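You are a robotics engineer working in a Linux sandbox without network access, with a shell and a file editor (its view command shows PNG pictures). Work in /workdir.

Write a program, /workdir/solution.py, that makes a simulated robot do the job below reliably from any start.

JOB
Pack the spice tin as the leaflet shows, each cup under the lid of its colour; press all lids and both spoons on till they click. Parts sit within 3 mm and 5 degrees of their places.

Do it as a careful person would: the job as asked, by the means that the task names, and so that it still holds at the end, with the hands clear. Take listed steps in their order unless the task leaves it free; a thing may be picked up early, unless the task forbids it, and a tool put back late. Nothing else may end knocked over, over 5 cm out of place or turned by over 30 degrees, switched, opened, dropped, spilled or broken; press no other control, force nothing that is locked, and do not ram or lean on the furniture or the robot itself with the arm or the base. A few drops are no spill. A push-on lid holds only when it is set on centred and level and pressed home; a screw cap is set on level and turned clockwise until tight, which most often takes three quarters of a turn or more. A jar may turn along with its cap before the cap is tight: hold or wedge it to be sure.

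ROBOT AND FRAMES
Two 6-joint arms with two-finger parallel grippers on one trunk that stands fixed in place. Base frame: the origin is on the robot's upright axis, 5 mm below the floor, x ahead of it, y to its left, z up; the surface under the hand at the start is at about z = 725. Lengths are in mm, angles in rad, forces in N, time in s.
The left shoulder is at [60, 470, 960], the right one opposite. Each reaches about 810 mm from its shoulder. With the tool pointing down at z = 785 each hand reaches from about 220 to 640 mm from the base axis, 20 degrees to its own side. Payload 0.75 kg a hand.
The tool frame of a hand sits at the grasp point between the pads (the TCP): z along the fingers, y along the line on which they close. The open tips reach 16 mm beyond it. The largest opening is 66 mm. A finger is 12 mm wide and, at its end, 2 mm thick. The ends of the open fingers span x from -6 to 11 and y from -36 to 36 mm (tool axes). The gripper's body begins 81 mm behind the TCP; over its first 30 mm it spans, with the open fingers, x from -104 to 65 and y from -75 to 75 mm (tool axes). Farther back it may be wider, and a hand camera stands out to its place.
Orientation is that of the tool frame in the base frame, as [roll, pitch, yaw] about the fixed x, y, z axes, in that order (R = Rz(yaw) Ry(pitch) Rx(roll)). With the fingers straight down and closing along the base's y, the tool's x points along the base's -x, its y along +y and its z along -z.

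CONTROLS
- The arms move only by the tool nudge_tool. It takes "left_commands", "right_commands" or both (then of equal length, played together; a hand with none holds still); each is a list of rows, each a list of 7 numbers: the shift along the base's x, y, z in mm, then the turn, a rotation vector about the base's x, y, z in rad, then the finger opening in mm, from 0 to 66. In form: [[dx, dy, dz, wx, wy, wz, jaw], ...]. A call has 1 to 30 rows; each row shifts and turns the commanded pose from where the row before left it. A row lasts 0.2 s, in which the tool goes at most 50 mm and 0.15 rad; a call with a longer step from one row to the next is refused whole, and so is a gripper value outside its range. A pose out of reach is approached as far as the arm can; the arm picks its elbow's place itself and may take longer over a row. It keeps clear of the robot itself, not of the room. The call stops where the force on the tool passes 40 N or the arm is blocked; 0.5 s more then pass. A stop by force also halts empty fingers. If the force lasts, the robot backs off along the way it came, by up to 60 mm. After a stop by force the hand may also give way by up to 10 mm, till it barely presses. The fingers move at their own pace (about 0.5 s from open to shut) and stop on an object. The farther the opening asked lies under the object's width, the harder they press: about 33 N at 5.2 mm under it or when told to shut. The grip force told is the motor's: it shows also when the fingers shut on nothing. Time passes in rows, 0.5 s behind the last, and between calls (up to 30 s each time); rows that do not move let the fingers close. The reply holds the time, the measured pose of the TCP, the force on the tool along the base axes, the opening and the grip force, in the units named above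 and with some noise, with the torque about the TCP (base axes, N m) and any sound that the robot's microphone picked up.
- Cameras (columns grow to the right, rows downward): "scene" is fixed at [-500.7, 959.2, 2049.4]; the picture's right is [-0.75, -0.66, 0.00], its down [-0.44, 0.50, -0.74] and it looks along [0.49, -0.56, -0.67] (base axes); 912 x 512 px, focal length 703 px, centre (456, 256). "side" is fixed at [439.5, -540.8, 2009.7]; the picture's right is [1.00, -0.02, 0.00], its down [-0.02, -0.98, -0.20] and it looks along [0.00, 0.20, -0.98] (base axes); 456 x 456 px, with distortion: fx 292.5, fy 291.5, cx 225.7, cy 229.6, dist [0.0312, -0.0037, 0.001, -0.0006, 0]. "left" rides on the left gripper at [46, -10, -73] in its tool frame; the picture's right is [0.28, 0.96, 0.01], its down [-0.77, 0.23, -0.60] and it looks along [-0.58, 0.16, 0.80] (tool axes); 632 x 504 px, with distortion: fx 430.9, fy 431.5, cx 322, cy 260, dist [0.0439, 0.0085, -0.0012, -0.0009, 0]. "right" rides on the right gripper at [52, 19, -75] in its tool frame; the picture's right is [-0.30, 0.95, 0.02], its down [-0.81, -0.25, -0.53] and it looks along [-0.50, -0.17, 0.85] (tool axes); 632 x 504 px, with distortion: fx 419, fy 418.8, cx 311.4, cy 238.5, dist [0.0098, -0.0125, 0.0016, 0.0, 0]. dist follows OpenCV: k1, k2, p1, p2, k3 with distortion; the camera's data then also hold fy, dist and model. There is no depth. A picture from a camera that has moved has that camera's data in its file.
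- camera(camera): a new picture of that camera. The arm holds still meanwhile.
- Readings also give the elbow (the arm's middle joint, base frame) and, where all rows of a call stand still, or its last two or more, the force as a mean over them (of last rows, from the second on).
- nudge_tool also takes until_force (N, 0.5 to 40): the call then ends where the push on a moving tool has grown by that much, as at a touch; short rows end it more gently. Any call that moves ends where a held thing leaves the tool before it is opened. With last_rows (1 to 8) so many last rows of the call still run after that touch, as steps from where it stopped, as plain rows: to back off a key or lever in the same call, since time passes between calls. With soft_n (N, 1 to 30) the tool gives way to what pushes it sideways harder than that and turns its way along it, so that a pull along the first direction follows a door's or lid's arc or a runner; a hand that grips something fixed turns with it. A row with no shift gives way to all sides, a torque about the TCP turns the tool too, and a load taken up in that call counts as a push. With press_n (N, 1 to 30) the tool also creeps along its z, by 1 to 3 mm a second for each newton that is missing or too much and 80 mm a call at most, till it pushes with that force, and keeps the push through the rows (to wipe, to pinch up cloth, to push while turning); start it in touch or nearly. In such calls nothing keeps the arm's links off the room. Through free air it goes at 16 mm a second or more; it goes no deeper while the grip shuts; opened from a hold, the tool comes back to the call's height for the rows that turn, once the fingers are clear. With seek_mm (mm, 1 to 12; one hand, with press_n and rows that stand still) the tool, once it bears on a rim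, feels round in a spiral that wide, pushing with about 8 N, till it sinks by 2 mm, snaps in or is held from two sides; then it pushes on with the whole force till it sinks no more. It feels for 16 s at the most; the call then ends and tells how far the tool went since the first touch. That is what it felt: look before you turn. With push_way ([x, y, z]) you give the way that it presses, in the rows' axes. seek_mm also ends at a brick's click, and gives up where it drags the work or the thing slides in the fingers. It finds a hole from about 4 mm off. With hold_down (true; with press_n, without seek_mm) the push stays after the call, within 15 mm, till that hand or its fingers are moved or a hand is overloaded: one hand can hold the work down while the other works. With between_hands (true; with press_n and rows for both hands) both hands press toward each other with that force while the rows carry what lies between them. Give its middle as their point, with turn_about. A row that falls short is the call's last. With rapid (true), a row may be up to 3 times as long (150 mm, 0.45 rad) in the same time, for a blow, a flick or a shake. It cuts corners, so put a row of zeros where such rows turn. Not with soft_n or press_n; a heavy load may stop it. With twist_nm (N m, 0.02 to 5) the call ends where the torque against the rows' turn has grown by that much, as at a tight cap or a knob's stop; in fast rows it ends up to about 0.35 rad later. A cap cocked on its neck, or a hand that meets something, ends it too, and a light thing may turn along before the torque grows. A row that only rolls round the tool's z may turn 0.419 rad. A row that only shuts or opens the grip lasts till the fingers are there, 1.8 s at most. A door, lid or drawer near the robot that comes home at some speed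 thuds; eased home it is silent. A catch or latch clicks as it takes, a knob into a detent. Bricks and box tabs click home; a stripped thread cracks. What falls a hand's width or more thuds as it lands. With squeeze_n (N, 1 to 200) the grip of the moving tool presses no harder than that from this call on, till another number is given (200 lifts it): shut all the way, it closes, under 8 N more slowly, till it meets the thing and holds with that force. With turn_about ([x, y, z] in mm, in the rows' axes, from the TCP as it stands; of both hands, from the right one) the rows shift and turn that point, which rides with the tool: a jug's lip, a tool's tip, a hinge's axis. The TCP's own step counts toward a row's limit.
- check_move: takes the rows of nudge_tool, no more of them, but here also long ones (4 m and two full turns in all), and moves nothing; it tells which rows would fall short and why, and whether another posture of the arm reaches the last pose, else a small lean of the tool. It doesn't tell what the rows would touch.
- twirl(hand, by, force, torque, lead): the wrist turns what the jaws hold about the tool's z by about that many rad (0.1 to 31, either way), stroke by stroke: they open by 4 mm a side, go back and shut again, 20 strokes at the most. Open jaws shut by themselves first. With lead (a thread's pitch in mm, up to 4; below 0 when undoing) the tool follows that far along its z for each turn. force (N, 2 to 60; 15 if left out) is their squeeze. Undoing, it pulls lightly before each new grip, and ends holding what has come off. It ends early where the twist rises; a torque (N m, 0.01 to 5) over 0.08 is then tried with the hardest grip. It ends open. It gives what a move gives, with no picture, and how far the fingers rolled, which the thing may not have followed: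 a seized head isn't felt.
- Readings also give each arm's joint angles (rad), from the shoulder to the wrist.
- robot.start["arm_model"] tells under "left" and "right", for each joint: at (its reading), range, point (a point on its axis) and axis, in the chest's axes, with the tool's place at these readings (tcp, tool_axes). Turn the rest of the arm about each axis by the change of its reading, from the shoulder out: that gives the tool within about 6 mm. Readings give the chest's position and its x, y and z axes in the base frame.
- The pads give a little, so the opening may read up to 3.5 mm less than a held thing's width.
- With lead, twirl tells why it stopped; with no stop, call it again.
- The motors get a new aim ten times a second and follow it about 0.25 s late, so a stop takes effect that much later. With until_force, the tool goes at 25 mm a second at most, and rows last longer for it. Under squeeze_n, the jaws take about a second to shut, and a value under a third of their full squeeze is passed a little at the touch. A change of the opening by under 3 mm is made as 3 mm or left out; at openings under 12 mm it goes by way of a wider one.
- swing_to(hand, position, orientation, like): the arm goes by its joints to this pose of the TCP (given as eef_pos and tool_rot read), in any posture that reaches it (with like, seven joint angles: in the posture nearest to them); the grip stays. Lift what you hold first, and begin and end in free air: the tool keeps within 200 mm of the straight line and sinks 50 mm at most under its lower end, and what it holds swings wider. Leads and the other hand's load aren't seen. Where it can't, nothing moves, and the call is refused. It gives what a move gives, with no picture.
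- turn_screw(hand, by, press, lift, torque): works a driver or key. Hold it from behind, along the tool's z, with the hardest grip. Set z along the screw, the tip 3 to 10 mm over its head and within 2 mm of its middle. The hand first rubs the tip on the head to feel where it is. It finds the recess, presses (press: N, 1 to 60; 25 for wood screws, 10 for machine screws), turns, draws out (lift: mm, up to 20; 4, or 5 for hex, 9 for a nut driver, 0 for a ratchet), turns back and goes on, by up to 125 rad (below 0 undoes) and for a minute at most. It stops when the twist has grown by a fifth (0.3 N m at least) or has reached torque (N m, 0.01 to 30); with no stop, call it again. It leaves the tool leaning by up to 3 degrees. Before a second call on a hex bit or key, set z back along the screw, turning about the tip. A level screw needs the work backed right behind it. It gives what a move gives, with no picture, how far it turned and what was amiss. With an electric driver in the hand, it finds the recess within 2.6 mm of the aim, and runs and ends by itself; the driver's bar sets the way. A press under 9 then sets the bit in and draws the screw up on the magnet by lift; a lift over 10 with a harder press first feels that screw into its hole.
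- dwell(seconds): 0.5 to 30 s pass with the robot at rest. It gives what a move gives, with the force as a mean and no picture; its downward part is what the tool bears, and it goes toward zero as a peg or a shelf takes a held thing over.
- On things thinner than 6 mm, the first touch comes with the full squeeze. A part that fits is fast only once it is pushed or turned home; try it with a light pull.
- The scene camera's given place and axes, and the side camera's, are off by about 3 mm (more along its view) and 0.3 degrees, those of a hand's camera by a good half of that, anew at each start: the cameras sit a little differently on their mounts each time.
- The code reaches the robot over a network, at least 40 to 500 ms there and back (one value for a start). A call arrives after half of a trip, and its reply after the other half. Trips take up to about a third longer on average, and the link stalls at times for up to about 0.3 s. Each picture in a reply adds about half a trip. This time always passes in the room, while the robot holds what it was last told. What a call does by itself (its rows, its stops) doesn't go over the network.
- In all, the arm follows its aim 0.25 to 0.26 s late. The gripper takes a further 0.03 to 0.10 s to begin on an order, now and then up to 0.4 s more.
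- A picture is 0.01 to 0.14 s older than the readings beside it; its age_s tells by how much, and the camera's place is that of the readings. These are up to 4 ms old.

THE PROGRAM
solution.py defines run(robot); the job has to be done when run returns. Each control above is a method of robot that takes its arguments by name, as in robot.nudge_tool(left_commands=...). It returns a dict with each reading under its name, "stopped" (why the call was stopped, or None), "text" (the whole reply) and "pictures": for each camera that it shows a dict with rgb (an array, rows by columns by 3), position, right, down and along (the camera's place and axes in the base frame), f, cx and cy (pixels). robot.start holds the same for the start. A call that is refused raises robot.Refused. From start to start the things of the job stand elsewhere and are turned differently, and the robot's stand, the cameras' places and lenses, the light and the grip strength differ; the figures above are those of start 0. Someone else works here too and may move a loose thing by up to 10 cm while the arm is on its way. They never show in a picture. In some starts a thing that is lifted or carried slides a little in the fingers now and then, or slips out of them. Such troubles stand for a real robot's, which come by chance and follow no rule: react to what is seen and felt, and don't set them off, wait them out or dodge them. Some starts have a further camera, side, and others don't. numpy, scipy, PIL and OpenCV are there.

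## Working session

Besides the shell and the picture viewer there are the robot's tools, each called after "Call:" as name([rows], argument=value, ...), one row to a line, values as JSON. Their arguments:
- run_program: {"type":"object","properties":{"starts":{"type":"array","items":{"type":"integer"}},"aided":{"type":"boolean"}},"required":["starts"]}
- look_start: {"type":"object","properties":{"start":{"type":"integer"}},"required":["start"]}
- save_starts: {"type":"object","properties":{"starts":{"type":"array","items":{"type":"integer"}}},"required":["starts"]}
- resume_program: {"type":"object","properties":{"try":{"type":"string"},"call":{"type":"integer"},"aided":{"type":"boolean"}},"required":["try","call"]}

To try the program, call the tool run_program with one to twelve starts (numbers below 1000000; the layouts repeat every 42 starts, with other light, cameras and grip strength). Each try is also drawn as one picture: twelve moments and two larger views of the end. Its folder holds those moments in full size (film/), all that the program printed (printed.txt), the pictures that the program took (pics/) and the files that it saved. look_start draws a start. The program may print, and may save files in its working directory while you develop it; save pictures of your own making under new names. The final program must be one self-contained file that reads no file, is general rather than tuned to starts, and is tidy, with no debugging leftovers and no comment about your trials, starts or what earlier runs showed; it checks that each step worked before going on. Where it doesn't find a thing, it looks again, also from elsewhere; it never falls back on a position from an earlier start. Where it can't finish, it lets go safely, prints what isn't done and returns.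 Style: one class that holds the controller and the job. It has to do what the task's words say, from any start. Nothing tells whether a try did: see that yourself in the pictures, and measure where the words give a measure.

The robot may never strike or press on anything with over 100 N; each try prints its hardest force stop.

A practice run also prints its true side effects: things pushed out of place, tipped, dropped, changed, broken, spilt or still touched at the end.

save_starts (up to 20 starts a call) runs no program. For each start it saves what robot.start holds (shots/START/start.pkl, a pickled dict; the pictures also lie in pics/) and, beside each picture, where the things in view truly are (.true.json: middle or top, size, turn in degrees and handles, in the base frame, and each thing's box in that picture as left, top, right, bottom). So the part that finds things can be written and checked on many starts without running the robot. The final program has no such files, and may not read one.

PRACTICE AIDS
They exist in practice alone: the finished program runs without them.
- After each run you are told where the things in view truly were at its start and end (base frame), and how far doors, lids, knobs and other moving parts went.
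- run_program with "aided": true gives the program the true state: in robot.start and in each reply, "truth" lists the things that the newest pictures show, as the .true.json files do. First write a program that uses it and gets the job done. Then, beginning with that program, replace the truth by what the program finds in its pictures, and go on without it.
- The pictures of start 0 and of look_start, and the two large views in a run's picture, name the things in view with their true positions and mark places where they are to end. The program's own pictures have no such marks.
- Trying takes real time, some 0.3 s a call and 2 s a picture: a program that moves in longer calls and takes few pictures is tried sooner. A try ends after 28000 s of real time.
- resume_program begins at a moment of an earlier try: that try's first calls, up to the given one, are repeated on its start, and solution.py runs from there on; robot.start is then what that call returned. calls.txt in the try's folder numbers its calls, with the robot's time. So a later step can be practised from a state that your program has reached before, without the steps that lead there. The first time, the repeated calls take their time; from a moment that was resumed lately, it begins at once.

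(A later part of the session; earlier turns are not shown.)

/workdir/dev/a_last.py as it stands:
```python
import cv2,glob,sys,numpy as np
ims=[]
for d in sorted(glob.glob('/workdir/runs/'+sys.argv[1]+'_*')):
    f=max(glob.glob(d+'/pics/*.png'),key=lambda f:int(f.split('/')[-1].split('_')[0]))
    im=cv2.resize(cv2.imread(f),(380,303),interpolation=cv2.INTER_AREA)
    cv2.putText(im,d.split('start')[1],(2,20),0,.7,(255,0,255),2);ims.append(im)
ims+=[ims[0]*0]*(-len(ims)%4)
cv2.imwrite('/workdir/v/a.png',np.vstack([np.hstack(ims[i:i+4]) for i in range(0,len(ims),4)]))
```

Call:
run_program(starts=[212,213,214,215,216,217,218,219,220,221,222,223])

```text
start 212: the program ran to its end; ended at 1710 s after 887 calls; force stops 0; side effects: none; picture: runs/064_start212/film.png
truly, at the start (base frame, mm): round spice tin middle [434.0, -210.0, 745.0], turned -108.0 degrees; salt cup middle [367.0, -468.0, 739.0], turned 100.0 degrees; turmeric cup middle [453.0, -485.0, 739.0], turned -125.0 degrees; mustard cup middle [438.0, -407.0, 739.0], turned 148.0 degrees; chilli cup middle [308.0, -426.0, 739.0], turned 28.0 degrees; cardamom cup middle [310.0, -510.0, 739.0], turned -168.0 degrees; masala cup middle [386.0, -364.0, 739.0], turned -148.0 degrees; cumin cup middle [378.0, -548.0, 739.0], turned -67.0 degrees; white cup lid middle [484.0, 213.0, 731.0], turned -33.0 degrees; yellow cup lid middle [550.0, 126.0, 731.0], turned -92.0 degrees; black cup lid middle [534.0, 249.0, 731.0], turned -128.0 degrees; red cup lid middle [588.0, 220.0, 731.0], turned -10.0 degrees; green cup lid middle [490.0, 119.0, 731.0], turned -57.0 degrees; orange cup lid middle [542.0, 184.0, 731.0], turned -174.0 degrees; brown cup lid middle [608.0, 139.0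, 731.0], turned 64.0 degrees; glass tin lid middle [480.0, -11.0, 739.0], turned 122.0 degrees
truly, at the end (base frame, mm): round spice tin middle [434.0, -210.0, 745.0], turned -108.0 degrees; salt cup middle [434.0, -210.0, 739.0], turned 129.0 degrees; turmeric cup middle [471.0, -174.0, 739.0], turned -80.0 degrees; mustard cup middle [423.0, -159.0, 739.0], turned -121.0 degrees; chilli cup middle [385.0, -195.0, 739.0], turned 12.0 degrees; cardamom cup middle [396.0, -245.0, 739.0], turned -113.0 degrees; masala cup middle [446.0, -260.0, 739.0], turned -58.0 degrees; cumin cup middle [484.0, -224.0, 739.0], turned -65.0 degrees; white cup lid middle [434.0, -210.0, 760.0], turned -93.0 degrees; yellow cup lid middle [471.0, -174.0, 760.0], turned -153.0 degrees; black cup lid middle [423.0, -159.0, 760.0], turned 170.0 degrees; red cup lid middle [385.0, -195.0, 760.0], turned -56.0 degrees; green cup lid middle [396.0, -245.0, 760.0], turned -103.0 degrees; orange cup lid middle [446.0, -260.0, 760.0], turned 126.0 degrees; brown cup lid middle [484.0, -224.0, 760.0], turned 5.0 degrees; glass tin lid middle [434.0, -210.0, 780.0], turned 43.0 degrees
Setback: the fingers did not get down to the glass lid.

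start 213: the program ran to its end; ended at 1297 s after 810 calls; force stops 0; side effects: none; picture: runs/064_start213/film.png
truly, at the start (base frame, mm): round spice tin middle [448.0, -84.0, 742.0], turned -97.0 degrees; salt cup middle [500.0, -393.0, 736.0], turned -80.0 degrees; turmeric cup middle [504.0, -311.0, 736.0], turned 41.0 degrees; mustard cup middle [423.0, -298.0, 736.0], turned 124.0 degrees; chilli cup middle [354.0, -295.0, 736.0], turned -139.0 degrees; cardamom cup middle [413.0, -361.0, 736.0], turned 95.0 degrees; masala cup middle [360.0, -419.0, 736.0], turned -165.0 degrees; cumin cup middle [414.0, -466.0, 736.0], turned -151.0 degrees; white cup lid middle [412.0, 385.0, 727.0], turned -138.0 degrees; yellow cup lid middle [345.0, 388.0, 727.0], turned -80.0 degrees; black cup lid middle [461.0, 326.0, 727.0], turned 33.0 degrees; red cup lid middle [386.0, 330.0, 727.0], turned 15.0 degrees; green cup lid middle [306.0, 333.0, 727.0], turned 143.0 degrees; orange cup lid middle [426.0, 277.0, 727.0], turned -131.0 degrees; brown cup lid middle [340.0, 267.0, 727.0], turned -84.0 degrees; glass tin lid middle [418.0, 120.0, 735.0], turned 124.0 degrees
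truly, at the end (base frame, mm): round spice tin middle [337.0, -78.0, 742.0], turned -100.0 degrees; salt cup middle [338.0, -78.0, 735.0], turned -34.0 degrees; turmeric cup middle [286.0, -93.0, 735.0], turned 40.0 degrees; mustard cup middle [324.0, -130.0, 735.0], turned 170.0 degrees; chilli cup middle [375.0, -115.0, 735.0], turned -35.0 degrees; cardamom cup middle [389.0, -63.0, 735.0], turned 93.0 degrees; masala cup middle [350.0, -25.0, 735.0], turned -105.0 degrees; cumin cup middle [299.0, -41.0, 735.0], turned -15.0 degrees; white cup lid middle [338.0, -78.0, 757.0], turned 117.0 degrees; yellow cup lid middle [286.0, -93.0, 757.0], turned -68.0 degrees; black cup lid middle [324.0, -130.0, 757.0], turned 47.0 degrees; red cup lid middle [375.0, -115.0, 757.0], turned 44.0 degrees; green cup lid middle [389.0, -63.0, 757.0], turned 39.0 degrees; orange cup lid middle [350.0, -25.0, 757.0], turned -180.0 degrees; brown cup lid middle [299.0, -41.0, 757.0], turned -112.0 degrees; glass tin lid middle [337.0, -78.0, 777.0], turned 16.0 degrees
Setback: the fingers did not get down to the tin.
Setback: the orange lid was moved.
Setback: the fingers did not get down to the first spoon.
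Setback: the second spoon caught on an edge.

start 214: the program ran to its end; ended at 1360 s after 813 calls; force stops 0; side effects: none; picture: runs/064_start214/film.png
truly, at the start (base frame, mm): round spice tin middle [395.0, 37.0, 749.0], turned -66.0 degrees; salt cup middle [371.0, -130.0, 742.0], turned 107.0 degrees; turmeric cup middle [362.0, -306.0, 742.0], turned -163.0 degrees; mustard cup middle [317.0, -248.0, 742.0], turned 42.0 degrees; chilli cup middle [390.0, -236.0, 742.0], turned -118.0 degrees; cardamom cup middle [312.0, -163.0, 742.0], turned 67.0 degrees; masala cup middle [470.0, -180.0, 742.0], turned -107.0 degrees; cumin cup middle [477.0, -255.0, 742.0], turned 127.0 degrees; white cup lid middle [381.0, 467.0, 734.0], turned -123.0 degrees; yellow cup lid middle [350.0, 519.0, 734.0], turned -3.0 degrees; black cup lid middle [461.0, 458.0, 734.0], turned 45.0 degrees; red cup lid middle [314.0, 462.0, 734.0], turned 71.0 degrees; green cup lid middle [411.0, 520.0, 734.0], turned 136.0 degrees; orange cup lid middle [353.0, 388.0, 734.0], turned -78.0 degrees; brown cup lid middle [412.0, 415.0, 734.0], turned -91.0 degrees; glass tin lid middle [401.0, 267.0, 742.0], turned 147.0 degrees
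truly, at the end (base frame, mm): round spice tin middle [354.0, 1.0, 749.0], turned -66.0 degrees; salt cup middle [354.0, 1.0, 742.0], turned 135.0 degrees; turmeric cup middle [302.0, -11.0, 742.0], turned 152.0 degrees; mustard cup middle [339.0, -51.0, 742.0], turned 71.0 degrees; chilli cup middle [391.0, -37.0, 742.0], turned -13.0 degrees; cardamom cup middle [406.0, 13.0, 742.0], turned 67.0 degrees; masala cup middle [369.0, 54.0, 742.0], turned -61.0 degrees; cumin cup middle [317.0, 40.0, 742.0], turned -144.0 degrees; white cup lid middle [354.0, 1.0, 764.0], turned 177.0 degrees; yellow cup lid middle [302.0, -11.0, 764.0], turned -78.0 degrees; black cup lid middle [339.0, -51.0, 764.0], turned -30.0 degrees; red cup lid middle [391.0, -37.0, 764.0], turned 100.0 degrees; green cup lid middle [406.0, 13.0, 764.0], turned 61.0 degrees; orange cup lid middle [369.0, 54.0, 764.0], turned -124.0 degrees; brown cup lid middle [317.0, 40.0, 764.0], turned -136.0 degrees; glass tin lid middle [354.0, 1.0, 784.0], turned -166.0 degrees
Setback: the white cup was moved.
Setback: the orange cup could not be lined up.
Setback: the brown lid caught on an edge.

start 215: the program ran to its end; ended at 1493 s after 808 calls; force stops 0; side effects: none; picture: runs/064_start215/film.png
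truly, at the start (base frame, mm): round spice tin middle [438.0, 24.0, 738.0], turned -93.0 degrees; salt cup middle [473.0, -275.0, 732.0], turned 171.0 degrees; turmeric cup middle [342.0, -227.0, 732.0], turned 164.0 degrees; mustard cup middle [360.0, -310.0, 732.0], turned -41.0 degrees; chilli cup middle [384.0, -162.0, 732.0], turned -48.0 degrees; cardamom cup middle [423.0, -331.0, 732.0], turned 30.0 degrees; masala cup middle [477.0, -168.0, 732.0], turned 102.0 degrees; cumin cup middle [407.0, -243.0, 732.0], turned -4.0 degrees; white cup lid middle [452.0, 446.0, 723.0], turned -55.0 degrees; yellow cup lid middle [439.0, 383.0, 723.0], turned 125.0 degrees; black cup lid middle [317.0, 444.0, 723.0], turned 69.0 degrees; red cup lid middle [448.0, 518.0, 723.0], turned 1.0 degrees; green cup lid middle [395.0, 457.0, 723.0], turned -53.0 degrees; orange cup lid middle [379.0, 396.0, 723.0], turned 176.0 degrees; brown cup lid middle [359.0, 503.0, 723.0], turned 171.0 degrees; glass tin lid middle [438.0, 258.0, 731.0], turned 58.0 degrees
truly, at the end (base frame, mm): round spice tin middle [359.0, -16.0, 738.0], turned -92.0 degrees; salt cup middle [359.0, -16.0, 731.0], turned -159.0 degrees; turmeric cup middle [373.0, 34.0, 731.0], turned 162.0 degrees; mustard cup middle [324.0, 21.0, 731.0], turned 63.0 degrees; chilli cup middle [309.0, -29.0, 731.0], turned -81.0 degrees; cardamom cup middle [345.0, -65.0, 731.0], turned 90.0 degrees; masala cup middle [395.0, -52.0, 731.0], turned -152.0 degrees; cumin cup middle [409.0, -4.0, 731.0], turned -19.0 degrees; white cup lid middle [359.0, -16.0, 752.0], turned -114.0 degrees; yellow cup lid middle [373.0, 34.0, 752.0], turned 78.0 degrees; black cup lid middle [324.0, 21.0, 752.0], turned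 11.0 degrees; red cup lid middle [309.0, -29.0, 752.0], turned -75.0 degrees; green cup lid middle [345.0, -65.0, 752.0], turned -172.0 degrees; orange cup lid middle [395.0, -52.0, 752.0], turned 50.0 degrees; brown cup lid middle [409.0, -4.0, 752.0], turned -172.0 degrees; glass tin lid middle [359.0, -16.0, 772.0], turned 75.0 degrees
Setback: the black lid caught on an edge.
Setback: the first spoon caught on an edge.

start 216: the program ran to its end; ended at 1428 s after 816 calls; force stops 0; side effects: none; picture: runs/064_start216/film.png
truly, at the start (base frame, mm): round spice tin middle [496.0, -83.0, 757.0], turned 4.0 degrees; salt cup middle [396.0, -292.0, 750.0], turned -84.0 degrees; turmeric cup middle [493.0, -434.0, 750.0], turned 155.0 degrees; mustard cup middle [473.0, -262.0, 750.0], turned -46.0 degrees; chilli cup middle [402.0, -383.0, 750.0], turned 157.0 degrees; cardamom cup middle [476.0, -331.0, 750.0], turned 85.0 degrees; masala cup middle [554.0, -385.0, 750.0], turned 69.0 degrees; cumin cup middle [542.0, -311.0, 750.0], turned -60.0 degrees; white cup lid middle [403.0, 428.0, 741.0], turned -62.0 degrees; yellow cup lid middle [480.0, 264.0, 741.0], turned 163.0 degrees; black cup lid middle [447.0, 339.0, 741.0], turned 129.0 degrees; red cup lid middle [317.0, 343.0, 741.0], turned 7.0 degrees; green cup lid middle [328.0, 408.0, 741.0], turned -145.0 degrees; orange cup lid middle [382.0, 351.0, 741.0], turned 160.0 degrees; brown cup lid middle [400.0, 260.0, 741.0], turned -9.0 degrees; glass tin lid middle [426.0, 125.0, 750.0], turned -91.0 degrees
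truly, at the end (base frame, mm): round spice tin middle [376.0, -85.0, 757.0], turned 2.0 degrees; salt cup middle [377.0, -85.0, 750.0], turned -70.0 degrees; turmeric cup middle [320.0, -69.0, 750.0], turned 142.0 degrees; mustard cup middle [334.0, -125.0, 750.0], turned -17.0 degrees; chilli cup middle [390.0, -141.0, 750.0], turned -113.0 degrees; cardamom cup middle [433.0, -102.0, 750.0], turned 55.0 degrees; masala cup middle [419.0, -45.0, 750.0], turned 113.0 degrees; cumin cup middle [363.0, -29.0, 750.0], turned 30.0 degrees; white cup lid middle [377.0, -85.0, 774.0], turned 178.0 degrees; yellow cup lid middle [320.0, -69.0, 774.0], turned 134.0 degrees; black cup lid middle [334.0, -125.0, 774.0], turned 141.0 degrees; red cup lid middle [390.0, -141.0, 774.0], turned -41.0 degrees; green cup lid middle [433.0, -102.0, 774.0], turned 100.0 degrees; orange cup lid middle [419.0, -45.0, 774.0], turned 68.0 degrees; brown cup lid middle [363.0, -29.0, 774.0], turned -42.0 degrees; glass tin lid middle [376.0, -85.0, 796.0], turned 164.0 degrees
Setback: the white cup caught on its neighbours.
Setback: the white lid caught on an edge.

start 217: the program ran to its end; ended at 1626 s after 962 calls; force stops 0; side effects: none; picture: runs/064_start217/film.png
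truly, at the start (base frame, mm): round spice tin middle [506.0, -163.0, 747.0], turned -95.0 degrees; salt cup middle [496.0, -437.0, 740.0], turned 109.0 degrees; turmeric cup middle [506.0, -358.0, 740.0], turned 85.0 degrees; mustard cup middle [343.0, -410.0, 740.0], turned -161.0 degrees; chilli cup middle [407.0, -384.0, 740.0], turned -128.0 degrees; cardamom cup middle [359.0, -330.0, 740.0], turned -12.0 degrees; masala cup middle [435.0, -311.0, 740.0], turned 98.0 degrees; cumin cup middle [425.0, -466.0, 740.0], turned -123.0 degrees; white cup lid middle [451.0, 273.0, 731.0], turned 130.0 degrees; yellow cup lid middle [456.0, 198.0, 731.0], turned -138.0 degrees; black cup lid middle [499.0, 335.0, 731.0], turned 142.0 degrees; red cup lid middle [556.0, 195.0, 731.0], turned 65.0 degrees; green cup lid middle [595.0, 256.0, 731.0], turned -105.0 degrees; orange cup lid middle [579.0, 337.0, 731.0], turned -141.0 degrees; brown cup lid middle [524.0, 257.0, 731.0], turned 144.0 degrees; glass tin lid middle [505.0, 51.0, 740.0], turned -131.0 degrees
truly, at the end (base frame, mm): round spice tin middle [508.0, -162.0, 747.0], turned -95.0 degrees; salt cup middle [508.0, -161.0, 740.0], turned 139.0 degrees; turmeric cup middle [492.0, -218.0, 740.0], turned 144.0 degrees; mustard cup middle [549.0, -204.0, 740.0], turned -10.0 degrees; chilli cup middle [565.0, -147.0, 740.0], turned -143.0 degrees; cardamom cup middle [524.0, -105.0, 740.0], turned -12.0 degrees; masala cup middle [468.0, -120.0, 740.0], turned 41.0 degrees; cumin cup middle [452.0, -177.0, 740.0], turned -109.0 degrees; white cup lid middle [508.0, -161.0, 764.0], turned 40.0 degrees; yellow cup lid middle [492.0, -218.0, 764.0], turned 162.0 degrees; black cup lid middle [549.0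, -204.0, 764.0], turned 68.0 degrees; red cup lid middle [565.0, -147.0, 764.0], turned 7.0 degrees; green cup lid middle [524.0, -105.0, 764.0], turned -165.0 degrees; orange cup lid middle [468.0, -120.0, 764.0], turned 152.0 degrees; brown cup lid middle [452.0, -177.0, 764.0], turned 78.0 degrees; glass tin lid middle [508.0, -162.0, 786.0], turned -106.0 degrees
Setback: the fingers missed the black cup.
Setback: the black cup was moved.
Setback: the red cup caught on its neighbours.
Setback: the green lid caught on an edge.
Setback: the glass lid sits askew in the fingers.
Setback: the glass lid sits askew in the fingers.
Setback: the glass lid sits askew in the fingers.
Setback: the first spoon caught on an edge.

start 218: the program ran to its end; ended at 1860 s after 975 calls; force stops 0; side effects: none; picture: runs/064_start218/film.png
truly, at the start (base frame, mm): round spice tin middle [505.0, -58.0, 746.0], turned -86.0 degrees; salt cup middle [491.0, -238.0, 740.0], turned -83.0 degrees; turmeric cup middle [557.0, -385.0, 740.0], turned 15.0 degrees; mustard cup middle [476.0, -325.0, 740.0], turned -84.0 degrees; chilli cup middle [615.0, -330.0, 740.0], turned 42.0 degrees; cardamom cup middle [619.0, -265.0, 740.0], turned -153.0 degrees; masala cup middle [562.0, -212.0, 740.0], turned 174.0 degrees; cumin cup middle [552.0, -281.0, 740.0], turned -5.0 degrees; white cup lid middle [491.0, 318.0, 731.0], turned -45.0 degrees; yellow cup lid middle [514.0, 384.0, 731.0], turned -84.0 degrees; black cup lid middle [568.0, 322.0, 731.0], turned -91.0 degrees; red cup lid middle [451.0, 371.0, 731.0], turned 10.0 degrees; green cup lid middle [593.0, 381.0, 731.0], turned 87.0 degrees; orange cup lid middle [533.0, 453.0, 731.0],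 turned -102.0 degrees; brown cup lid middle [452.0, 439.0, 731.0], turned -141.0 degrees; glass tin lid middle [559.0, 182.0, 739.0], turned 25.0 degrees
truly, at the end (base frame, mm): round spice tin middle [457.0, -48.0, 746.0], turned -88.0 degrees; salt cup middle [456.0, -48.0, 739.0], turned -69.0 degrees; turmeric cup middle [420.0, -85.0, 739.0], turned 43.0 degrees; mustard cup middle [471.0, -98.0, 739.0], turned 4.0 degrees; chilli cup middle [508.0, -61.0, 739.0], turned 27.0 degrees; cardamom cup middle [493.0, -9.0, 739.0], turned -125.0 degrees; masala cup middle [442.0, 3.0, 739.0], turned -128.0 degrees; cumin cup middle [405.0, -35.0, 739.0], turned -37.0 degrees; white cup lid middle [456.0, -48.0, 761.0], turned -136.0 degrees; yellow cup lid middle [420.0, -85.0, 761.0], turned -85.0 degrees; black cup lid middle [471.0, -98.0, 761.0], turned -151.0 degrees; red cup lid middle [508.0, -61.0, 761.0], turned -2.0 degrees; green cup lid middle [493.0, -9.0, 761.0], turned 85.0 degrees; orange cup lid middle [442.0, 3.0, 761.0], turned -130.0 degrees; brown cup lid middle [405.0, -35.0, 761.0], turned 124.0 degrees; glass tin lid middle [457.0, -48.0, 781.0], turned 46.0 degrees
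Setback: the right arm was stopped: stopped in row 9 (right hand): the held thing left the tool; the commanded pose is now the measured one.
Setback: the orange lid caught on an edge.
Setback: the orange lid caught on an edge.
Setback: the orange lid caught on an edge.
Setback: the left arm was stopped: stopped in row 6 (left hand): the held thing left the tool; the commanded pose is now the measured one.
Setback: the brown lid caught on an edge.
Setback: the first spoon caught on an edge.

start 219: the program ran to its end; ended at 1371 s after 842 calls; force stops 0; side effects: none; picture: runs/064_start219/film.png
truly, at the start (base frame, mm): round spice tin middle [514.0, -19.0, 755.0], turned -76.0 degrees; salt cup middle [541.0, -259.0, 748.0], turned -131.0 degrees; turmeric cup middle [497.0, -308.0, 748.0], turned -149.0 degrees; mustard cup middle [617.0, -259.0, 748.0], turned 48.0 degrees; chilli cup middle [470.0, -238.0, 748.0], turned 136.0 degrees; cardamom cup middle [585.0, -328.0, 748.0], turned -97.0 degrees; masala cup middle [596.0, -191.0, 748.0], turned 152.0 degrees; cumin cup middle [527.0, -175.0, 748.0], turned -78.0 degrees; white cup lid middle [541.0, 459.0, 740.0], turned 101.0 degrees; yellow cup lid middle [447.0, 350.0, 740.0], turned 31.0 degrees; black cup lid middle [470.0, 434.0, 740.0], turned 150.0 degrees; red cup lid middle [486.0, 492.0, 740.0], turned -45.0 degrees; green cup lid middle [423.0, 490.0, 740.0], turned -80.0 degrees; orange cup lid middle [413.0, 408.0, 740.0], turned -26.0 degrees; brown cup lid middle [524.0, 384.0, 740.0], turned 147.0 degrees; glass tin lid middle [539.0, 232.0, 748.0], turned 92.0 degrees
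truly, at the end (base frame, mm): round spice tin middle [449.0, -14.0, 755.0], turned -76.0 degrees; salt cup middle [450.0, -14.0, 748.0], turned -117.0 degrees; turmeric cup middle [487.0, 24.0, 748.0], turned -162.0 degrees; mustard cup middle [435.0, 38.0, 748.0], turned 123.0 degrees; chilli cup middle [397.0, 0.0, 748.0], turned 91.0 degrees; cardamom cup middle [411.0, -52.0, 748.0], turned -65.0 degrees; masala cup middle [464.0, -66.0, 748.0], turned -130.0 degrees; cumin cup middle [501.0, -28.0, 748.0], turned -106.0 degrees; white cup lid middle [450.0, -14.0, 770.0], turned 72.0 degrees; yellow cup lid middle [487.0, 24.0, 770.0], turned 47.0 degrees; black cup lid middle [435.0, 38.0, 770.0], turned 105.0 degrees; red cup lid middle [397.0, 0.0, 770.0], turned -104.0 degrees; green cup lid middle [411.0, -52.0, 770.0], turned 162.0 degrees; orange cup lid middle [464.0, -66.0, 770.0], turned -11.0 degrees; brown cup lid middle [501.0, -28.0, 770.0], turned 161.0 degrees; glass tin lid middle [449.0, -14.0, 790.0], turned 45.0 degrees
Setback: the orange lid caught on an edge.
Setback: the orange lid did not click.
Setback: the second spoon caught on an edge.
Setback: the first spoon caught on an edge.

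start 220: the program ran to its end; ended at 1495 s after 922 calls; force stops 0; side effects: none; picture: runs/064_start220/film.png
truly, at the start (base frame, mm): round spice tin middle [505.0, 59.0, 741.0], turned -108.0 degrees; salt cup middle [512.0, -107.0, 734.0], turned 173.0 degrees; turmeric cup middle [447.0, -213.0, 734.0], turned 117.0 degrees; mustard cup middle [597.0, -203.0, 734.0], turned -14.0 degrees; chilli cup middle [539.0, -247.0, 734.0], turned -166.0 degrees; cardamom cup middle [538.0, -164.0, 734.0], turned 69.0 degrees; masala cup middle [604.0, -136.0, 734.0], turned 46.0 degrees; cumin cup middle [450.0, -146.0, 734.0], turned 60.0 degrees; white cup lid middle [493.0, 446.0, 726.0], turned 19.0 degrees; yellow cup lid middle [444.0, 511.0, 726.0], turned 140.0 degrees; black cup lid middle [593.0, 505.0, 726.0], turned 115.0 degrees; red cup lid middle [523.0, 496.0, 726.0], turned 155.0 degrees; green cup lid middle [564.0, 423.0, 726.0], turned 36.0 degrees; orange cup lid middle [488.0, 557.0, 726.0], turned -168.0 degrees; brown cup lid middle [552.0, 547.0, 726.0], turned -124.0 degrees; glass tin lid middle [536.0, 291.0, 734.0], turned -144.0 degrees
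truly, at the end (base frame, mm): round spice tin middle [448.0, 107.0, 741.0], turned -108.0 degrees; salt cup middle [448.0, 108.0, 734.0], turned -141.0 degrees; turmeric cup middle [396.0, 106.0, 734.0], turned -122.0 degrees; mustard cup middle [423.0, 62.0, 734.0], turned 15.0 degrees; chilli cup middle [476.0, 63.0, 734.0], turned -136.0 degrees; cardamom cup middle [500.0, 109.0, 734.0], turned 145.0 degrees; masala cup middle [472.0, 153.0, 734.0], turned 48.0 degrees; cumin cup middle [421.0, 152.0, 734.0], turned 107.0 degrees; white cup lid middle [448.0, 108.0, 755.0], turned -26.0 degrees; yellow cup lid middle [396.0, 106.0, 755.0], turned 94.0 degrees; black cup lid middle [423.0, 62.0, 755.0], turned 70.0 degrees; red cup lid middle [476.0, 63.0, 755.0], turned 111.0 degrees; green cup lid middle [500.0, 109.0, 755.0], turned -7.0 degrees; orange cup lid middle [472.0, 153.0, 755.0], turned 128.0 degrees; brown cup lid middle [421.0, 152.0, 755.0], turned 178.0 degrees; glass tin lid middle [448.0, 107.0, 775.0], turned -178.0 degrees
Setback: the fingers did not get down to the red cup.
Setback: the first spoon caught on an edge.
Setback: the second spoon caught on an edge.

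start 221: the program ran to its end; ended at 1357 s after 803 calls; force stops 0; side effects: none; picture: runs/064_start221/film.png
truly, at the start (base frame, mm): round spice tin middle [294.0, -59.0, 755.0], turned 109.0 degrees; salt cup middle [499.0, -338.0, 747.0], turned 110.0 degrees; turmeric cup middle [341.0, -355.0, 747.0], turned -119.0 degrees; mustard cup middle [392.0, -217.0, 747.0], turned -127.0 degrees; chilli cup middle [339.0, -277.0, 747.0], turned -56.0 degrees; cardamom cup middle [426.0, -285.0, 747.0], turned 114.0 degrees; masala cup middle [477.0, -240.0, 747.0], turned 60.0 degrees; cumin cup middle [437.0, -370.0, 747.0], turned -138.0 degrees; white cup lid middle [292.0, 386.0, 739.0], turned 35.0 degrees; yellow cup lid middle [364.0, 394.0, 739.0], turned 96.0 degrees; black cup lid middle [333.0, 335.0, 739.0], turned -75.0 degrees; red cup lid middle [211.0, 378.0, 739.0], turned -145.0 degrees; green cup lid middle [242.0, 442.0, 739.0], turned -129.0 degrees; orange cup lid middle [315.0, 454.0, 739.0], turned 119.0 degrees; brown cup lid middle [272.0, 312.0, 739.0], turned 148.0 degrees; glass tin lid middle [340.0, 163.0, 747.0], turned -146.0 degrees
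truly, at the end (base frame, mm): round spice tin middle [323.0, -40.0, 755.0], turned 110.0 degrees; salt cup middle [324.0, -40.0, 747.0], turned 156.0 degrees; turmeric cup middle [266.0, -42.0, 747.0], turned -134.0 degrees; mustard cup middle [298.0, -91.0, 747.0], turned -81.0 degrees; chilli cup middle [355.0, -88.0, 747.0], turned 50.0 degrees; cardamom cup middle [382.0, -38.0, 747.0], turned 84.0 degrees; masala cup middle [350.0, 12.0, 747.0], turned 105.0 degrees; cumin cup middle [292.0, 9.0, 747.0], turned -32.0 degrees; white cup lid middle [324.0, -40.0, 771.0], turned -84.0 degrees; yellow cup lid middle [266.0, -42.0, 771.0], turned 94.0 degrees; black cup lid middle [298.0, -91.0, 771.0], turned -44.0 degrees; red cup lid middle [355.0, -88.0, 771.0], turned -44.0 degrees; green cup lid middle [382.0, -38.0, 771.0], turned -23.0 degrees; orange cup lid middle [350.0, 12.0, 771.0], turned 60.0 degrees; brown cup lid middle [292.0, 9.0, 771.0], turned 118.0 degrees; glass tin lid middle [323.0, -40.0, 793.0], turned -178.0 degrees
Setback: the second spoon caught on an edge.

start 222: the program ran to its end; ended at 1234 s after 746 calls; force stops 0; side effects: none; picture: runs/064_start222/film.png
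truly, at the start (base frame, mm): round spice tin middle [523.0, -34.0, 753.0], turned -90.0 degrees; salt cup middle [398.0, -236.0, 745.0], turned -36.0 degrees; turmeric cup middle [475.0, -344.0, 745.0], turned 84.0 degrees; mustard cup middle [493.0, -270.0, 745.0], turned -137.0 degrees; chilli cup middle [550.0, -322.0, 745.0], turned 16.0 degrees; cardamom cup middle [397.0, -328.0, 745.0], turned 65.0 degrees; masala cup middle [562.0, -248.0, 745.0], turned 51.0 degrees; cumin cup middle [474.0, -204.0, 745.0], turned -9.0 degrees; white cup lid middle [584.0, 472.0, 737.0], turned -44.0 degrees; yellow cup lid middle [570.0, 345.0, 737.0], turned 10.0 degrees; black cup lid middle [619.0, 410.0, 737.0], turned -124.0 degrees; red cup lid middle [508.0, 491.0, 737.0], turned -155.0 degrees; green cup lid middle [543.0, 421.0, 737.0], turned -60.0 degrees; orange cup lid middle [498.0, 361.0, 737.0], turned 164.0 degrees; brown cup lid middle [471.0, 425.0, 737.0], turned -48.0 degrees; glass tin lid middle [524.0, 191.0, 745.0], turned -33.0 degrees
truly, at the end (base frame, mm): round spice tin middle [429.0, -32.0, 753.0], turned -88.0 degrees; salt cup middle [429.0, -31.0, 746.0], turned -22.0 degrees; turmeric cup middle [388.0, -73.0, 746.0], turned 115.0 degrees; mustard cup middle [444.0, -88.0, 746.0], turned -62.0 degrees; chilli cup middle [486.0, -48.0, 746.0], turned 1.0 degrees; cardamom cup middle [471.0, 9.0, 746.0], turned 140.0 degrees; masala cup middle [414.0, 25.0, 746.0], turned 126.0 degrees; cumin cup middle [373.0, -17.0, 746.0], turned -53.0 degrees; white cup lid middle [429.0, -31.0, 769.0], turned -104.0 degrees; yellow cup lid middle [388.0, -73.0, 769.0], turned -36.0 degrees; black cup lid middle [444.0, -88.0, 769.0], turned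 144.0 degrees; red cup lid middle [486.0, -48.0, 769.0], turned 100.0 degrees; green cup lid middle [471.0, 9.0, 769.0], turned -104.0 degrees; orange cup lid middle [414.0, 25.0, 769.0], turned 134.0 degrees; brown cup lid middle [373.0, -17.0, 769.0], turned -107.0 degrees; glass tin lid middle [429.0, -32.0, 792.0], turned -135.0 degrees
Setback: the brown lid caught on an edge.

start 223: the program ran to its end; ended at 1418 s after 875 calls; force stops 0; side effects: none; picture: runs/064_start223/film.png
truly, at the start (base frame, mm): round spice tin middle [366.0, -167.0, 747.0], turned 95.0 degrees; salt cup middle [551.0, -346.0, 739.0], turned 109.0 degrees; turmeric cup middle [457.0, -495.0, 739.0], turned -54.0 degrees; mustard cup middle [409.0, -448.0, 739.0], turned -174.0 degrees; chilli cup middle [454.0, -323.0, 739.0], turned -67.0 degrees; cardamom cup middle [544.0, -453.0, 739.0], turned -32.0 degrees; masala cup middle [481.0, -397.0, 739.0], turned 122.0 degrees; cumin cup middle [393.0, -350.0, 739.0], turned -55.0 degrees; white cup lid middle [303.0, 292.0, 731.0], turned -179.0 degrees; yellow cup lid middle [346.0, 225.0, 731.0], turned 36.0 degrees; black cup lid middle [403.0, 366.0, 731.0], turned 91.0 degrees; red cup lid middle [459.0, 325.0, 731.0], turned 106.0 degrees; green cup lid middle [420.0, 259.0, 731.0], turned 63.0 degrees; orange cup lid middle [324.0, 357.0, 731.0], turned 98.0 degrees; brown cup lid middle [381.0, 307.0, 731.0], turned -30.0 degrees; glass tin lid middle [432.0, 93.0, 739.0], turned -72.0 degrees
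truly, at the end (base frame, mm): round spice tin middle [368.0, -165.0, 747.0], turned 95.0 degrees; salt cup middle [368.0, -165.0, 740.0], turned 139.0 degrees; turmeric cup middle [320.0, -138.0, 740.0], turned -85.0 degrees; mustard cup middle [321.0, -193.0, 740.0], turned -128.0 degrees; chilli cup middle [369.0, -221.0, 740.0], turned 9.0 degrees; cardamom cup middle [416.0, -192.0, 740.0], turned -63.0 degrees; masala cup middle [417.0, -137.0, 740.0], turned 136.0 degrees; cumin cup middle [369.0, -110.0, 740.0], turned 21.0 degrees; white cup lid middle [368.0, -165.0, 762.0], turned 136.0 degrees; yellow cup lid middle [320.0, -138.0, 762.0], turned 5.0 degrees; black cup lid middle [321.0, -193.0, 762.0], turned 30.0 degrees; red cup lid middle [369.0, -221.0, 762.0], turned 46.0 degrees; green cup lid middle [416.0, -192.0, 762.0], turned 18.0 degrees; orange cup lid middle [417.0, -137.0, 762.0], turned 54.0 degrees; brown cup lid middle [369.0, -110.0, 762.0], turned -16.0 degrees; glass tin lid middle [368.0, -165.0, 783.0], turned -29.0 degrees
Setback: the right arm was stopped: stopped in row 8 (right hand): the held thing left the tool; the commanded pose is now the measured one.
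Setback: the brown lid caught on an edge.
```

```bash
cd /workdir && cat dev/a_meas.py && python dev/a_meas.py <<'E'
212 434 -210 434 -210 471 -174 423 -159 385 -195 396 -245 446 -260 484 -224 43
213 337 -78 338 -78 286 -93 324 -130 375 -115 389 -63 350 -25 299 -41 16
214 354 1 354 1 302 -11 339 -51 391 -37 406 13 369 54 317 40 -166
215 359 -16 359 -16 373 34 324 21 309 -29 345 -65 395 -52 409 -4 75
216 376 -85 377 -85 320 -69 334 -125 390 -141 433 -102 419 -45 363 -29 164
217 508 -162 508 -161 492 -218 549 -204 565 -147 524 -105 468 -120 452 -177 -106
218 457 -48 456 -48 420 -85 471 -98 508 -61 493 -9 442 3 405 -35 46
219 449 -14 450 -14 487 24 435 38 397 0 411 -52 464 -66 501 -28 45
220 448 107 448 108 396 106 423 62 476 63 500 109 472 153 421 152 -178
221 323 -40 324 -40 266 -42 298 -91 355 -88 382 -38 350 12 292 9 -178
222 429 -32 429 -31 388 -73 444 -88 486 -48 471 9 414 25 373 -17 -135
223 368 -165 368 -165 320 -138 321 -193 369 -221 416 -192 417 -137 369 -110 -29
E
python dev/a_last.py 064; for s in $(seq 212 223); do echo "== $s: $(grep -c Setback runs/064_start$s/printed.txt) setbacks; other lines: $(grep -v Setback runs/064_start$s/printed.txt | head -3)"; done; ls runs/064_start212; head -5 runs/064_start212/calls.txt
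```

```text
import sys,numpy as np
# line: start, tin xy, 7 cups xy, glass yaw
for l in sys.stdin:
    v=np.array(l.replace(',',' ').split(),float);c=(v[3:17:2]-v[1])+1j*(v[4:17:2]-v[2]);k=np.exp(1j*np.pi/3*np.arange(6))
    m=(c[1:]/k).mean();e=np.abs(c-np.r_[0,m*k]);g=(v[17]-np.degrees(np.angle(m))+90)%180-90
    print('%d ring r %.1f  worst cup %.1f mm  glass %.1f deg'%(v[0],abs(m),e.max(),g))
212 ring r 51.7  worst cup 1.1 mm  glass -0.3 deg
213 ring r 53.6  worst cup 1.0 mm  glass -0.0 deg
214 ring r 53.8  worst cup 1.4 mm  glass 0.4 deg
215 ring r 51.3  worst cup 0.9 mm  glass 0.9 deg
216 ring r 58.3  worst cup 1.2 mm  glass 0.5 deg
217 ring r 58.5  worst cup 1.0 mm  glass -0.3 deg
218 ring r 52.8  worst cup 1.2 mm  glass -0.0 deg
219 ring r 53.9  worst cup 1.0 mm  glass -0.2 deg
220 ring r 52.0  worst cup 1.0 mm  glass 0.3 deg
221 ring r 57.8  worst cup 1.6 mm  glass -0.7 deg
222 ring r 58.5  worst cup 1.0 mm  glass 0.3 deg
223 ring r 55.4  worst cup 1.3 mm  glass 0.7 deg
== 212: 1 setbacks; other lines: 
== 213: 4 setbacks; other lines: 
== 214: 3 setbacks; other lines: 
== 215: 2 setbacks; other lines: 
== 216: 2 setbacks; other lines: 
== 217: 8 setbacks; other lines: 
== 218: 7 setbacks; other lines: 
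== 219: 4 setbacks; other lines: 
== 220: 3 setbacks; other lines: 
== 221: 1 setbacks; other lines: 
== 222: 1 setbacks; other lines: 
== 223: 2 setbacks; other lines: 
calls.txt
film
film.png
pics
printed.txt
solution.py
1 2.6 s nudge_tool
2 3.7 s swing_to
3 6.9 s nudge_tool
4 8.1 s swing_to
5 11.2 s nudge_tool
```

View /workdir/runs/064_start218/film.png

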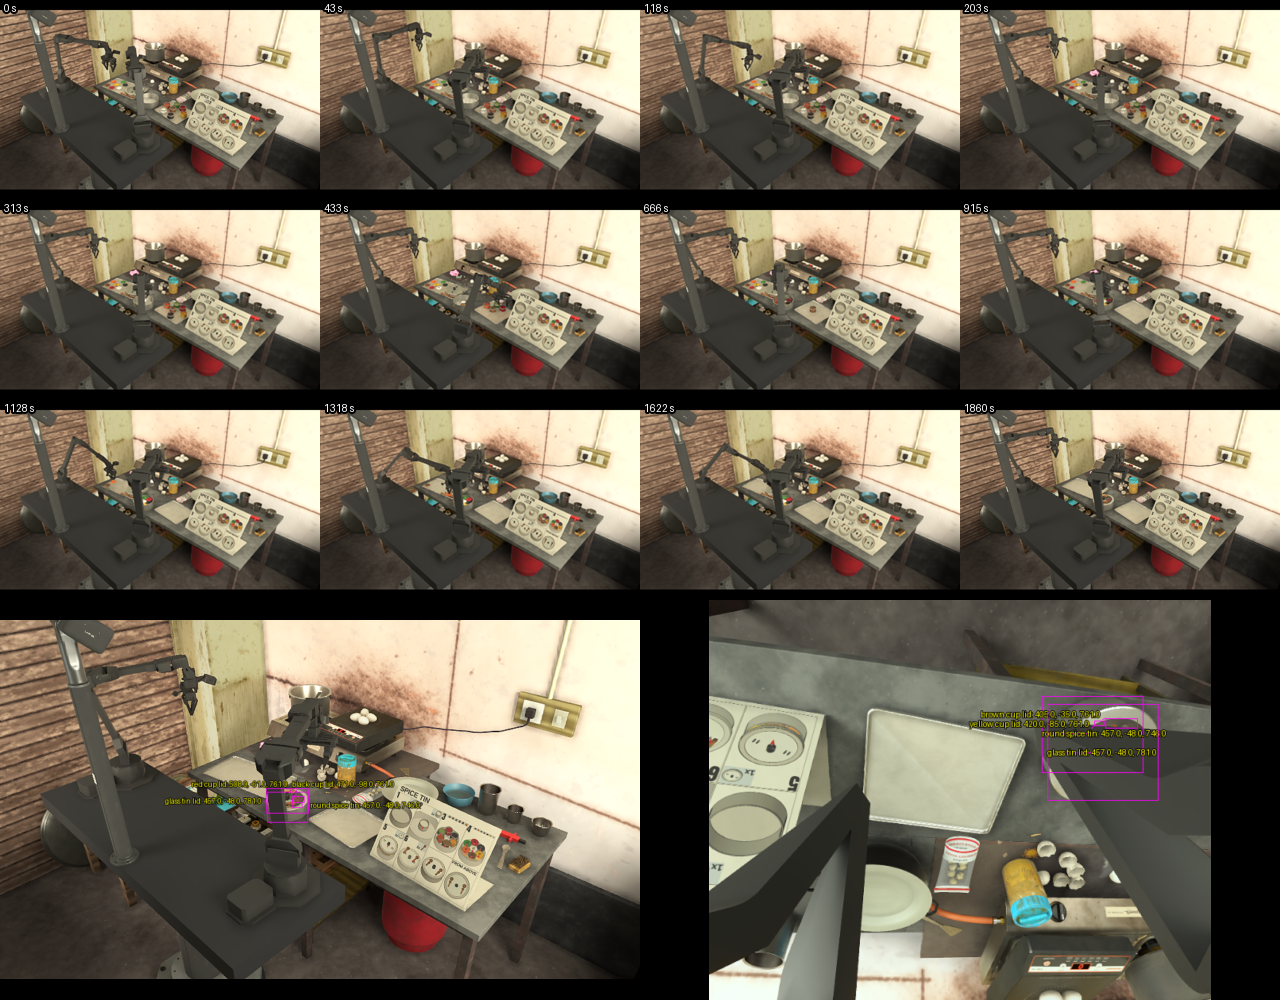

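View /workdir/v/a.png

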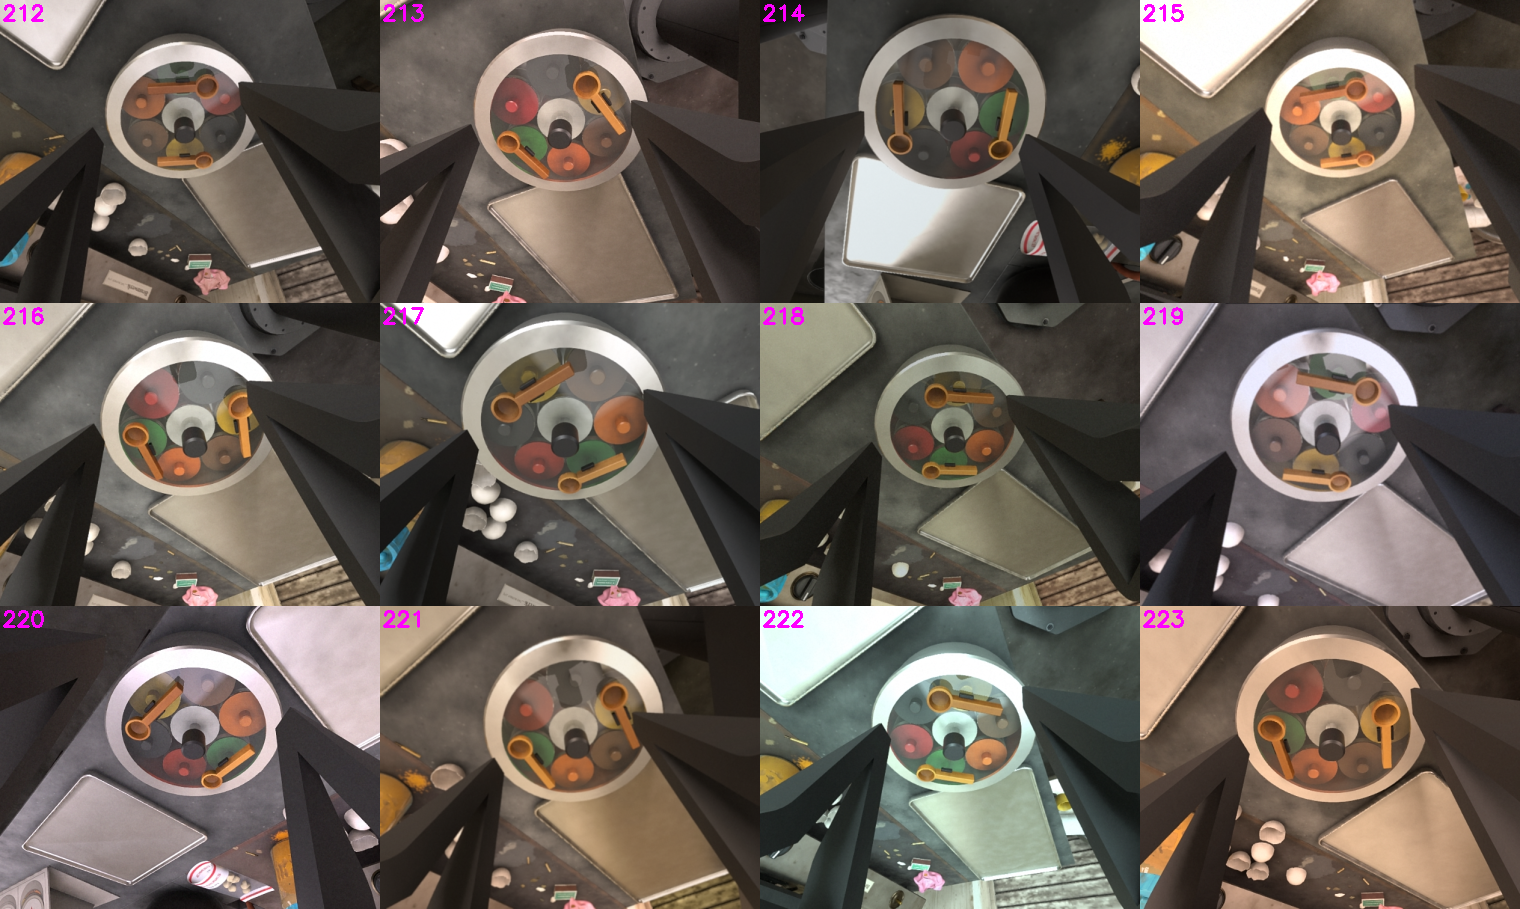

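```bash
cd /workdir && ls -l v/a.png && cat dev/a_last.py && cmp solution.py runs/064_start212/solution.py && echo same && cp solution.py dev/final_v8.py && ls runs/064_start212/pics | tail -6 && cat $(ls runs/064_start212/pics/*.json | tail -1)
```

```text
-rw-r--r-- 1 agent agent 1991772 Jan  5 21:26 v/a.png
import cv2,glob,sys,numpy as np
ims=[]
for d in sorted(glob.glob('/workdir/runs/'+sys.argv[1]+'_*')):
    f=max(glob.glob(d+'/pics/*.png'),key=lambda f:int(f.split('/')[-1].split('_')[0]))
    im=cv2.resize(cv2.imread(f),(380,303),interpolation=cv2.INTER_AREA)
    cv2.putText(im,d.split('start')[1],(2,20),0,.7,(255,0,255),2);ims.append(im)
ims+=[ims[0]*0]*(-len(ims)%4)
cv2.imwrite('/workdir/v/a.png',np.vstack([np.hstack(ims[i:i+4]) for i in range(0,len(ims),4)]))
same
932_right.json
932_right.png
943_right.json
943_right.png
945_right.json
945_right.png
{"position": [343.3, -305.7, 984.4], "right": [-0.6554, 0.7546, 0.0338], "down": [0.6054, 0.4981, 0.6209], "along": [0.4517, 0.4273, -0.7832], "f": 370.2, "cx": 298.9, "cy": 249.6, "fy": 370.4, "dist": [0.0321, -0.0221, -0.0002, -0.0, 0], "model": "radial", "age_s": 0.053}
```

```bash
cd /workdir && grep -n -A24 "def check_spoons" solution.py; grep -n "click" solution.py; tail -75 solution.py; cat runs/064_start*/printed.txt | sed -E 's/the (white|yellow|black|red|green|orange|brown|first|second) /the /' | sed -E 's/row [0-9]+/row/' | sort | uniq -c | sort -rn
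```

```text
1668:    def check_spoons(self):
1669-        """Takes a last look at the closed tin."""
1670-        views = self.look_at_tin()
1671-        self.see_tin(views)
1672-        for spoon, clip in zip(self.spoons, self.clips(self.glass)):
1673-            spoon.packed = self.locate(views, spoon) and norm(spoon.at - clip.at) < 3
1674-        if not all(spoon.packed for spoon in self.spoons):
1675-            raise Trouble("a spoon does not show in its clip")
1676-
1677-    def run(self):
1678-        try:
1679-            self.survey()
1680-            self.draw_tin_near()
1681-            self.choose_heading()
1682-            self.pack(self.cups + self.lids + [self.glass] + self.spoons)
1683-            self.check_spoons()
1684-        except Trouble as trouble:
1685-            left = ", ".join(thing.name for thing in self.parts if not thing.packed)
1686-            print(f"Stopped because {trouble}. Not packed: {left or 'all parts'}.")
1687-        for arm in sorted(self.arms, key=lambda arm: arm.parked):
1688-            self.attempt(self.park, arm)
1689-
1690-
1691-def run(robot):
1692-    Packer(robot).run()
736:        self.views, self.parts, self.trays, self.clicks = [], [], [], 0
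750:        self.clicks += any(sound in str(reply.get("heard")) for sound in ("snap", "click"))
1486:    def press(self, arm, point, goal, clicks):
1487:        """Bears down harder and harder, keeping a point that rides with the tool over the goal, till there is a click."""
1490:            if self.clicks > clicks or arm.force[2] > 32:
1513:    def push_in(self, spoon, clicks):
1523:        self.attempt(self.press, arm, TIP, clip.at - lowest_edge, clicks)
1526:    def click_home(self, arm, site, axes, leeway):
1527:        """Sets a lid or a spoon on its site and presses it till it clicks."""
1528:        thing, clicks = arm.load, self.clicks
1534:            if self.clicks == clicks:
1535:                self.attempt(self.push_in, thing, clicks)
1537:            self.attempt(self.press, arm, arm.hold, site.at, clicks)
1538:        if self.clicks == clicks:
1539:            raise Trouble(f"the {thing.name} did not click")
1551:            self.click_home(arm, site, axes, leeway)
            self.review()
            self.seek(thing)
        elif thing.packed and thing.kind is CUP and thing not in self.review([0.0]) and thing not in self.review():
            thing.packed = False
            self.seek(thing)
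            thing.packed = bool(norm(thing.at - self.goals(thing)[0].at) < 3 and thing.axes[2, 2] > 0.999)

    def pack(self, things):
        for thing in things:
            for _ in range(10):
                if not thing.packed:
                    self.attempt(self.stand_up if thing.kind is CUP and thing.axes[2, 2] < 0.77 else self.transfer, thing)
            if not thing.packed:
                raise self.trouble

    def look_at_tin(self, swings=(-0.4, 0.4)):
        return self.sweep(self.nearest_arm(self.tin.at), [(self.tin.at, self.table + 195, swing, 0.0) for swing in swings])

    def review(self, swings=(-0.4, 0.4)):
        """Looks the tin over. Returns the things found."""
        found = self.see_tin(self.look_at_tin(swings))
        if not found:
            self.seek(self.tin)
            found = self.see_tin(self.look_at_tin())
        return found

    def off_slot(self, lid):
        return (lid.at - self.slot(self.lids.index(lid))) * [1, 1, 0]

    def straighten(self, lid):
        """Shuts the fingers on a closed cup's knob with their middle over its slot, which draws the cup there."""
        opening, askew = NUDGE.width + NUDGE.room, norm(np.cross(POSES[:, :, 1], self.off_slot(lid)))
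        arm, axes = self.best_pose(self.grip_point(NUDGE, lid, POSES), lid, opening, 10 * askew ** 2)
        self.inspect(arm, lid, self.grip_point(NUDGE, lid, axes), axes)
        across = axes[:, 1]
        home = self.grip_point(NUDGE, lid, axes) - self.off_slot(lid) @ across * across
        if any(abs(self.reach_for(arm, lid, axes, home, opening) @ across) < tolerance for tolerance in (0.5, 0.7, 1.0)):
            self.set_jaws(arm, NUDGE.width - 9)
            self.set_jaws(arm, opening)
        self.rise(arm, 40)

    def tidy(self):
        """Eases cups that stand off their slots back to them."""
        for tolerance in 1.0 + 1.1 * np.linspace(0, 1, 16) ** 2:
            self.review()
            lid = max(self.lids, key=lambda lid: norm(self.off_slot(lid)))
            if norm(self.off_slot(lid)) < tolerance:
                return
            self.attempt(self.straighten, lid)

    def check_spoons(self):
        """Takes a last look at the closed tin."""
        views = self.look_at_tin()
        self.see_tin(views)
        for spoon, clip in zip(self.spoons, self.clips(self.glass)):
            spoon.packed = self.locate(views, spoon) and norm(spoon.at - clip.at) < 3
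        if not all(spoon.packed for spoon in self.spoons):
            raise Trouble("a spoon does not show in its clip")

    def run(self):
        try:
            self.survey()
            self.draw_tin_near()
            self.choose_heading()
            self.pack(self.cups + self.lids + [self.glass] + self.spoons)
            self.check_spoons()
        except Trouble as trouble:
            left = ", ".join(thing.name for thing in self.parts if not thing.packed)
            print(f"Stopped because {trouble}. Not packed: {left or 'all parts'}.")
        for arm in sorted(self.arms, key=lambda arm: arm.parked):
            self.attempt(self.park, arm)


def run(robot):
    Packer(robot).run()
     11 Setback: the lid caught on an edge.
      9 Setback: the spoon caught on an edge.
      3 Setback: the glass lid sits askew in the fingers.
      2 Setback: the right arm was stopped: stopped in row (right hand): the held thing left the tool; the commanded pose is now the measured one.
      2 Setback: the cup was moved.
      2 Setback: the cup caught on its neighbours.
      1 Setback: the lid was moved.
      1 Setback: the lid did not click.
      1 Setback: the left arm was stopped: stopped in row (left hand): the held thing left the tool; the commanded pose is now the measured one.
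      1 Setback: the fingers missed the cup.
      1 Setback: the fingers did not get down to the tin.
      1 Setback: the fingers did not get down to the spoon.
      1 Setback: the fingers did not get down to the glass lid.
      1 Setback: the fingers did not get down to the cup.
      1 Setback: the cup could not be lined up.
```

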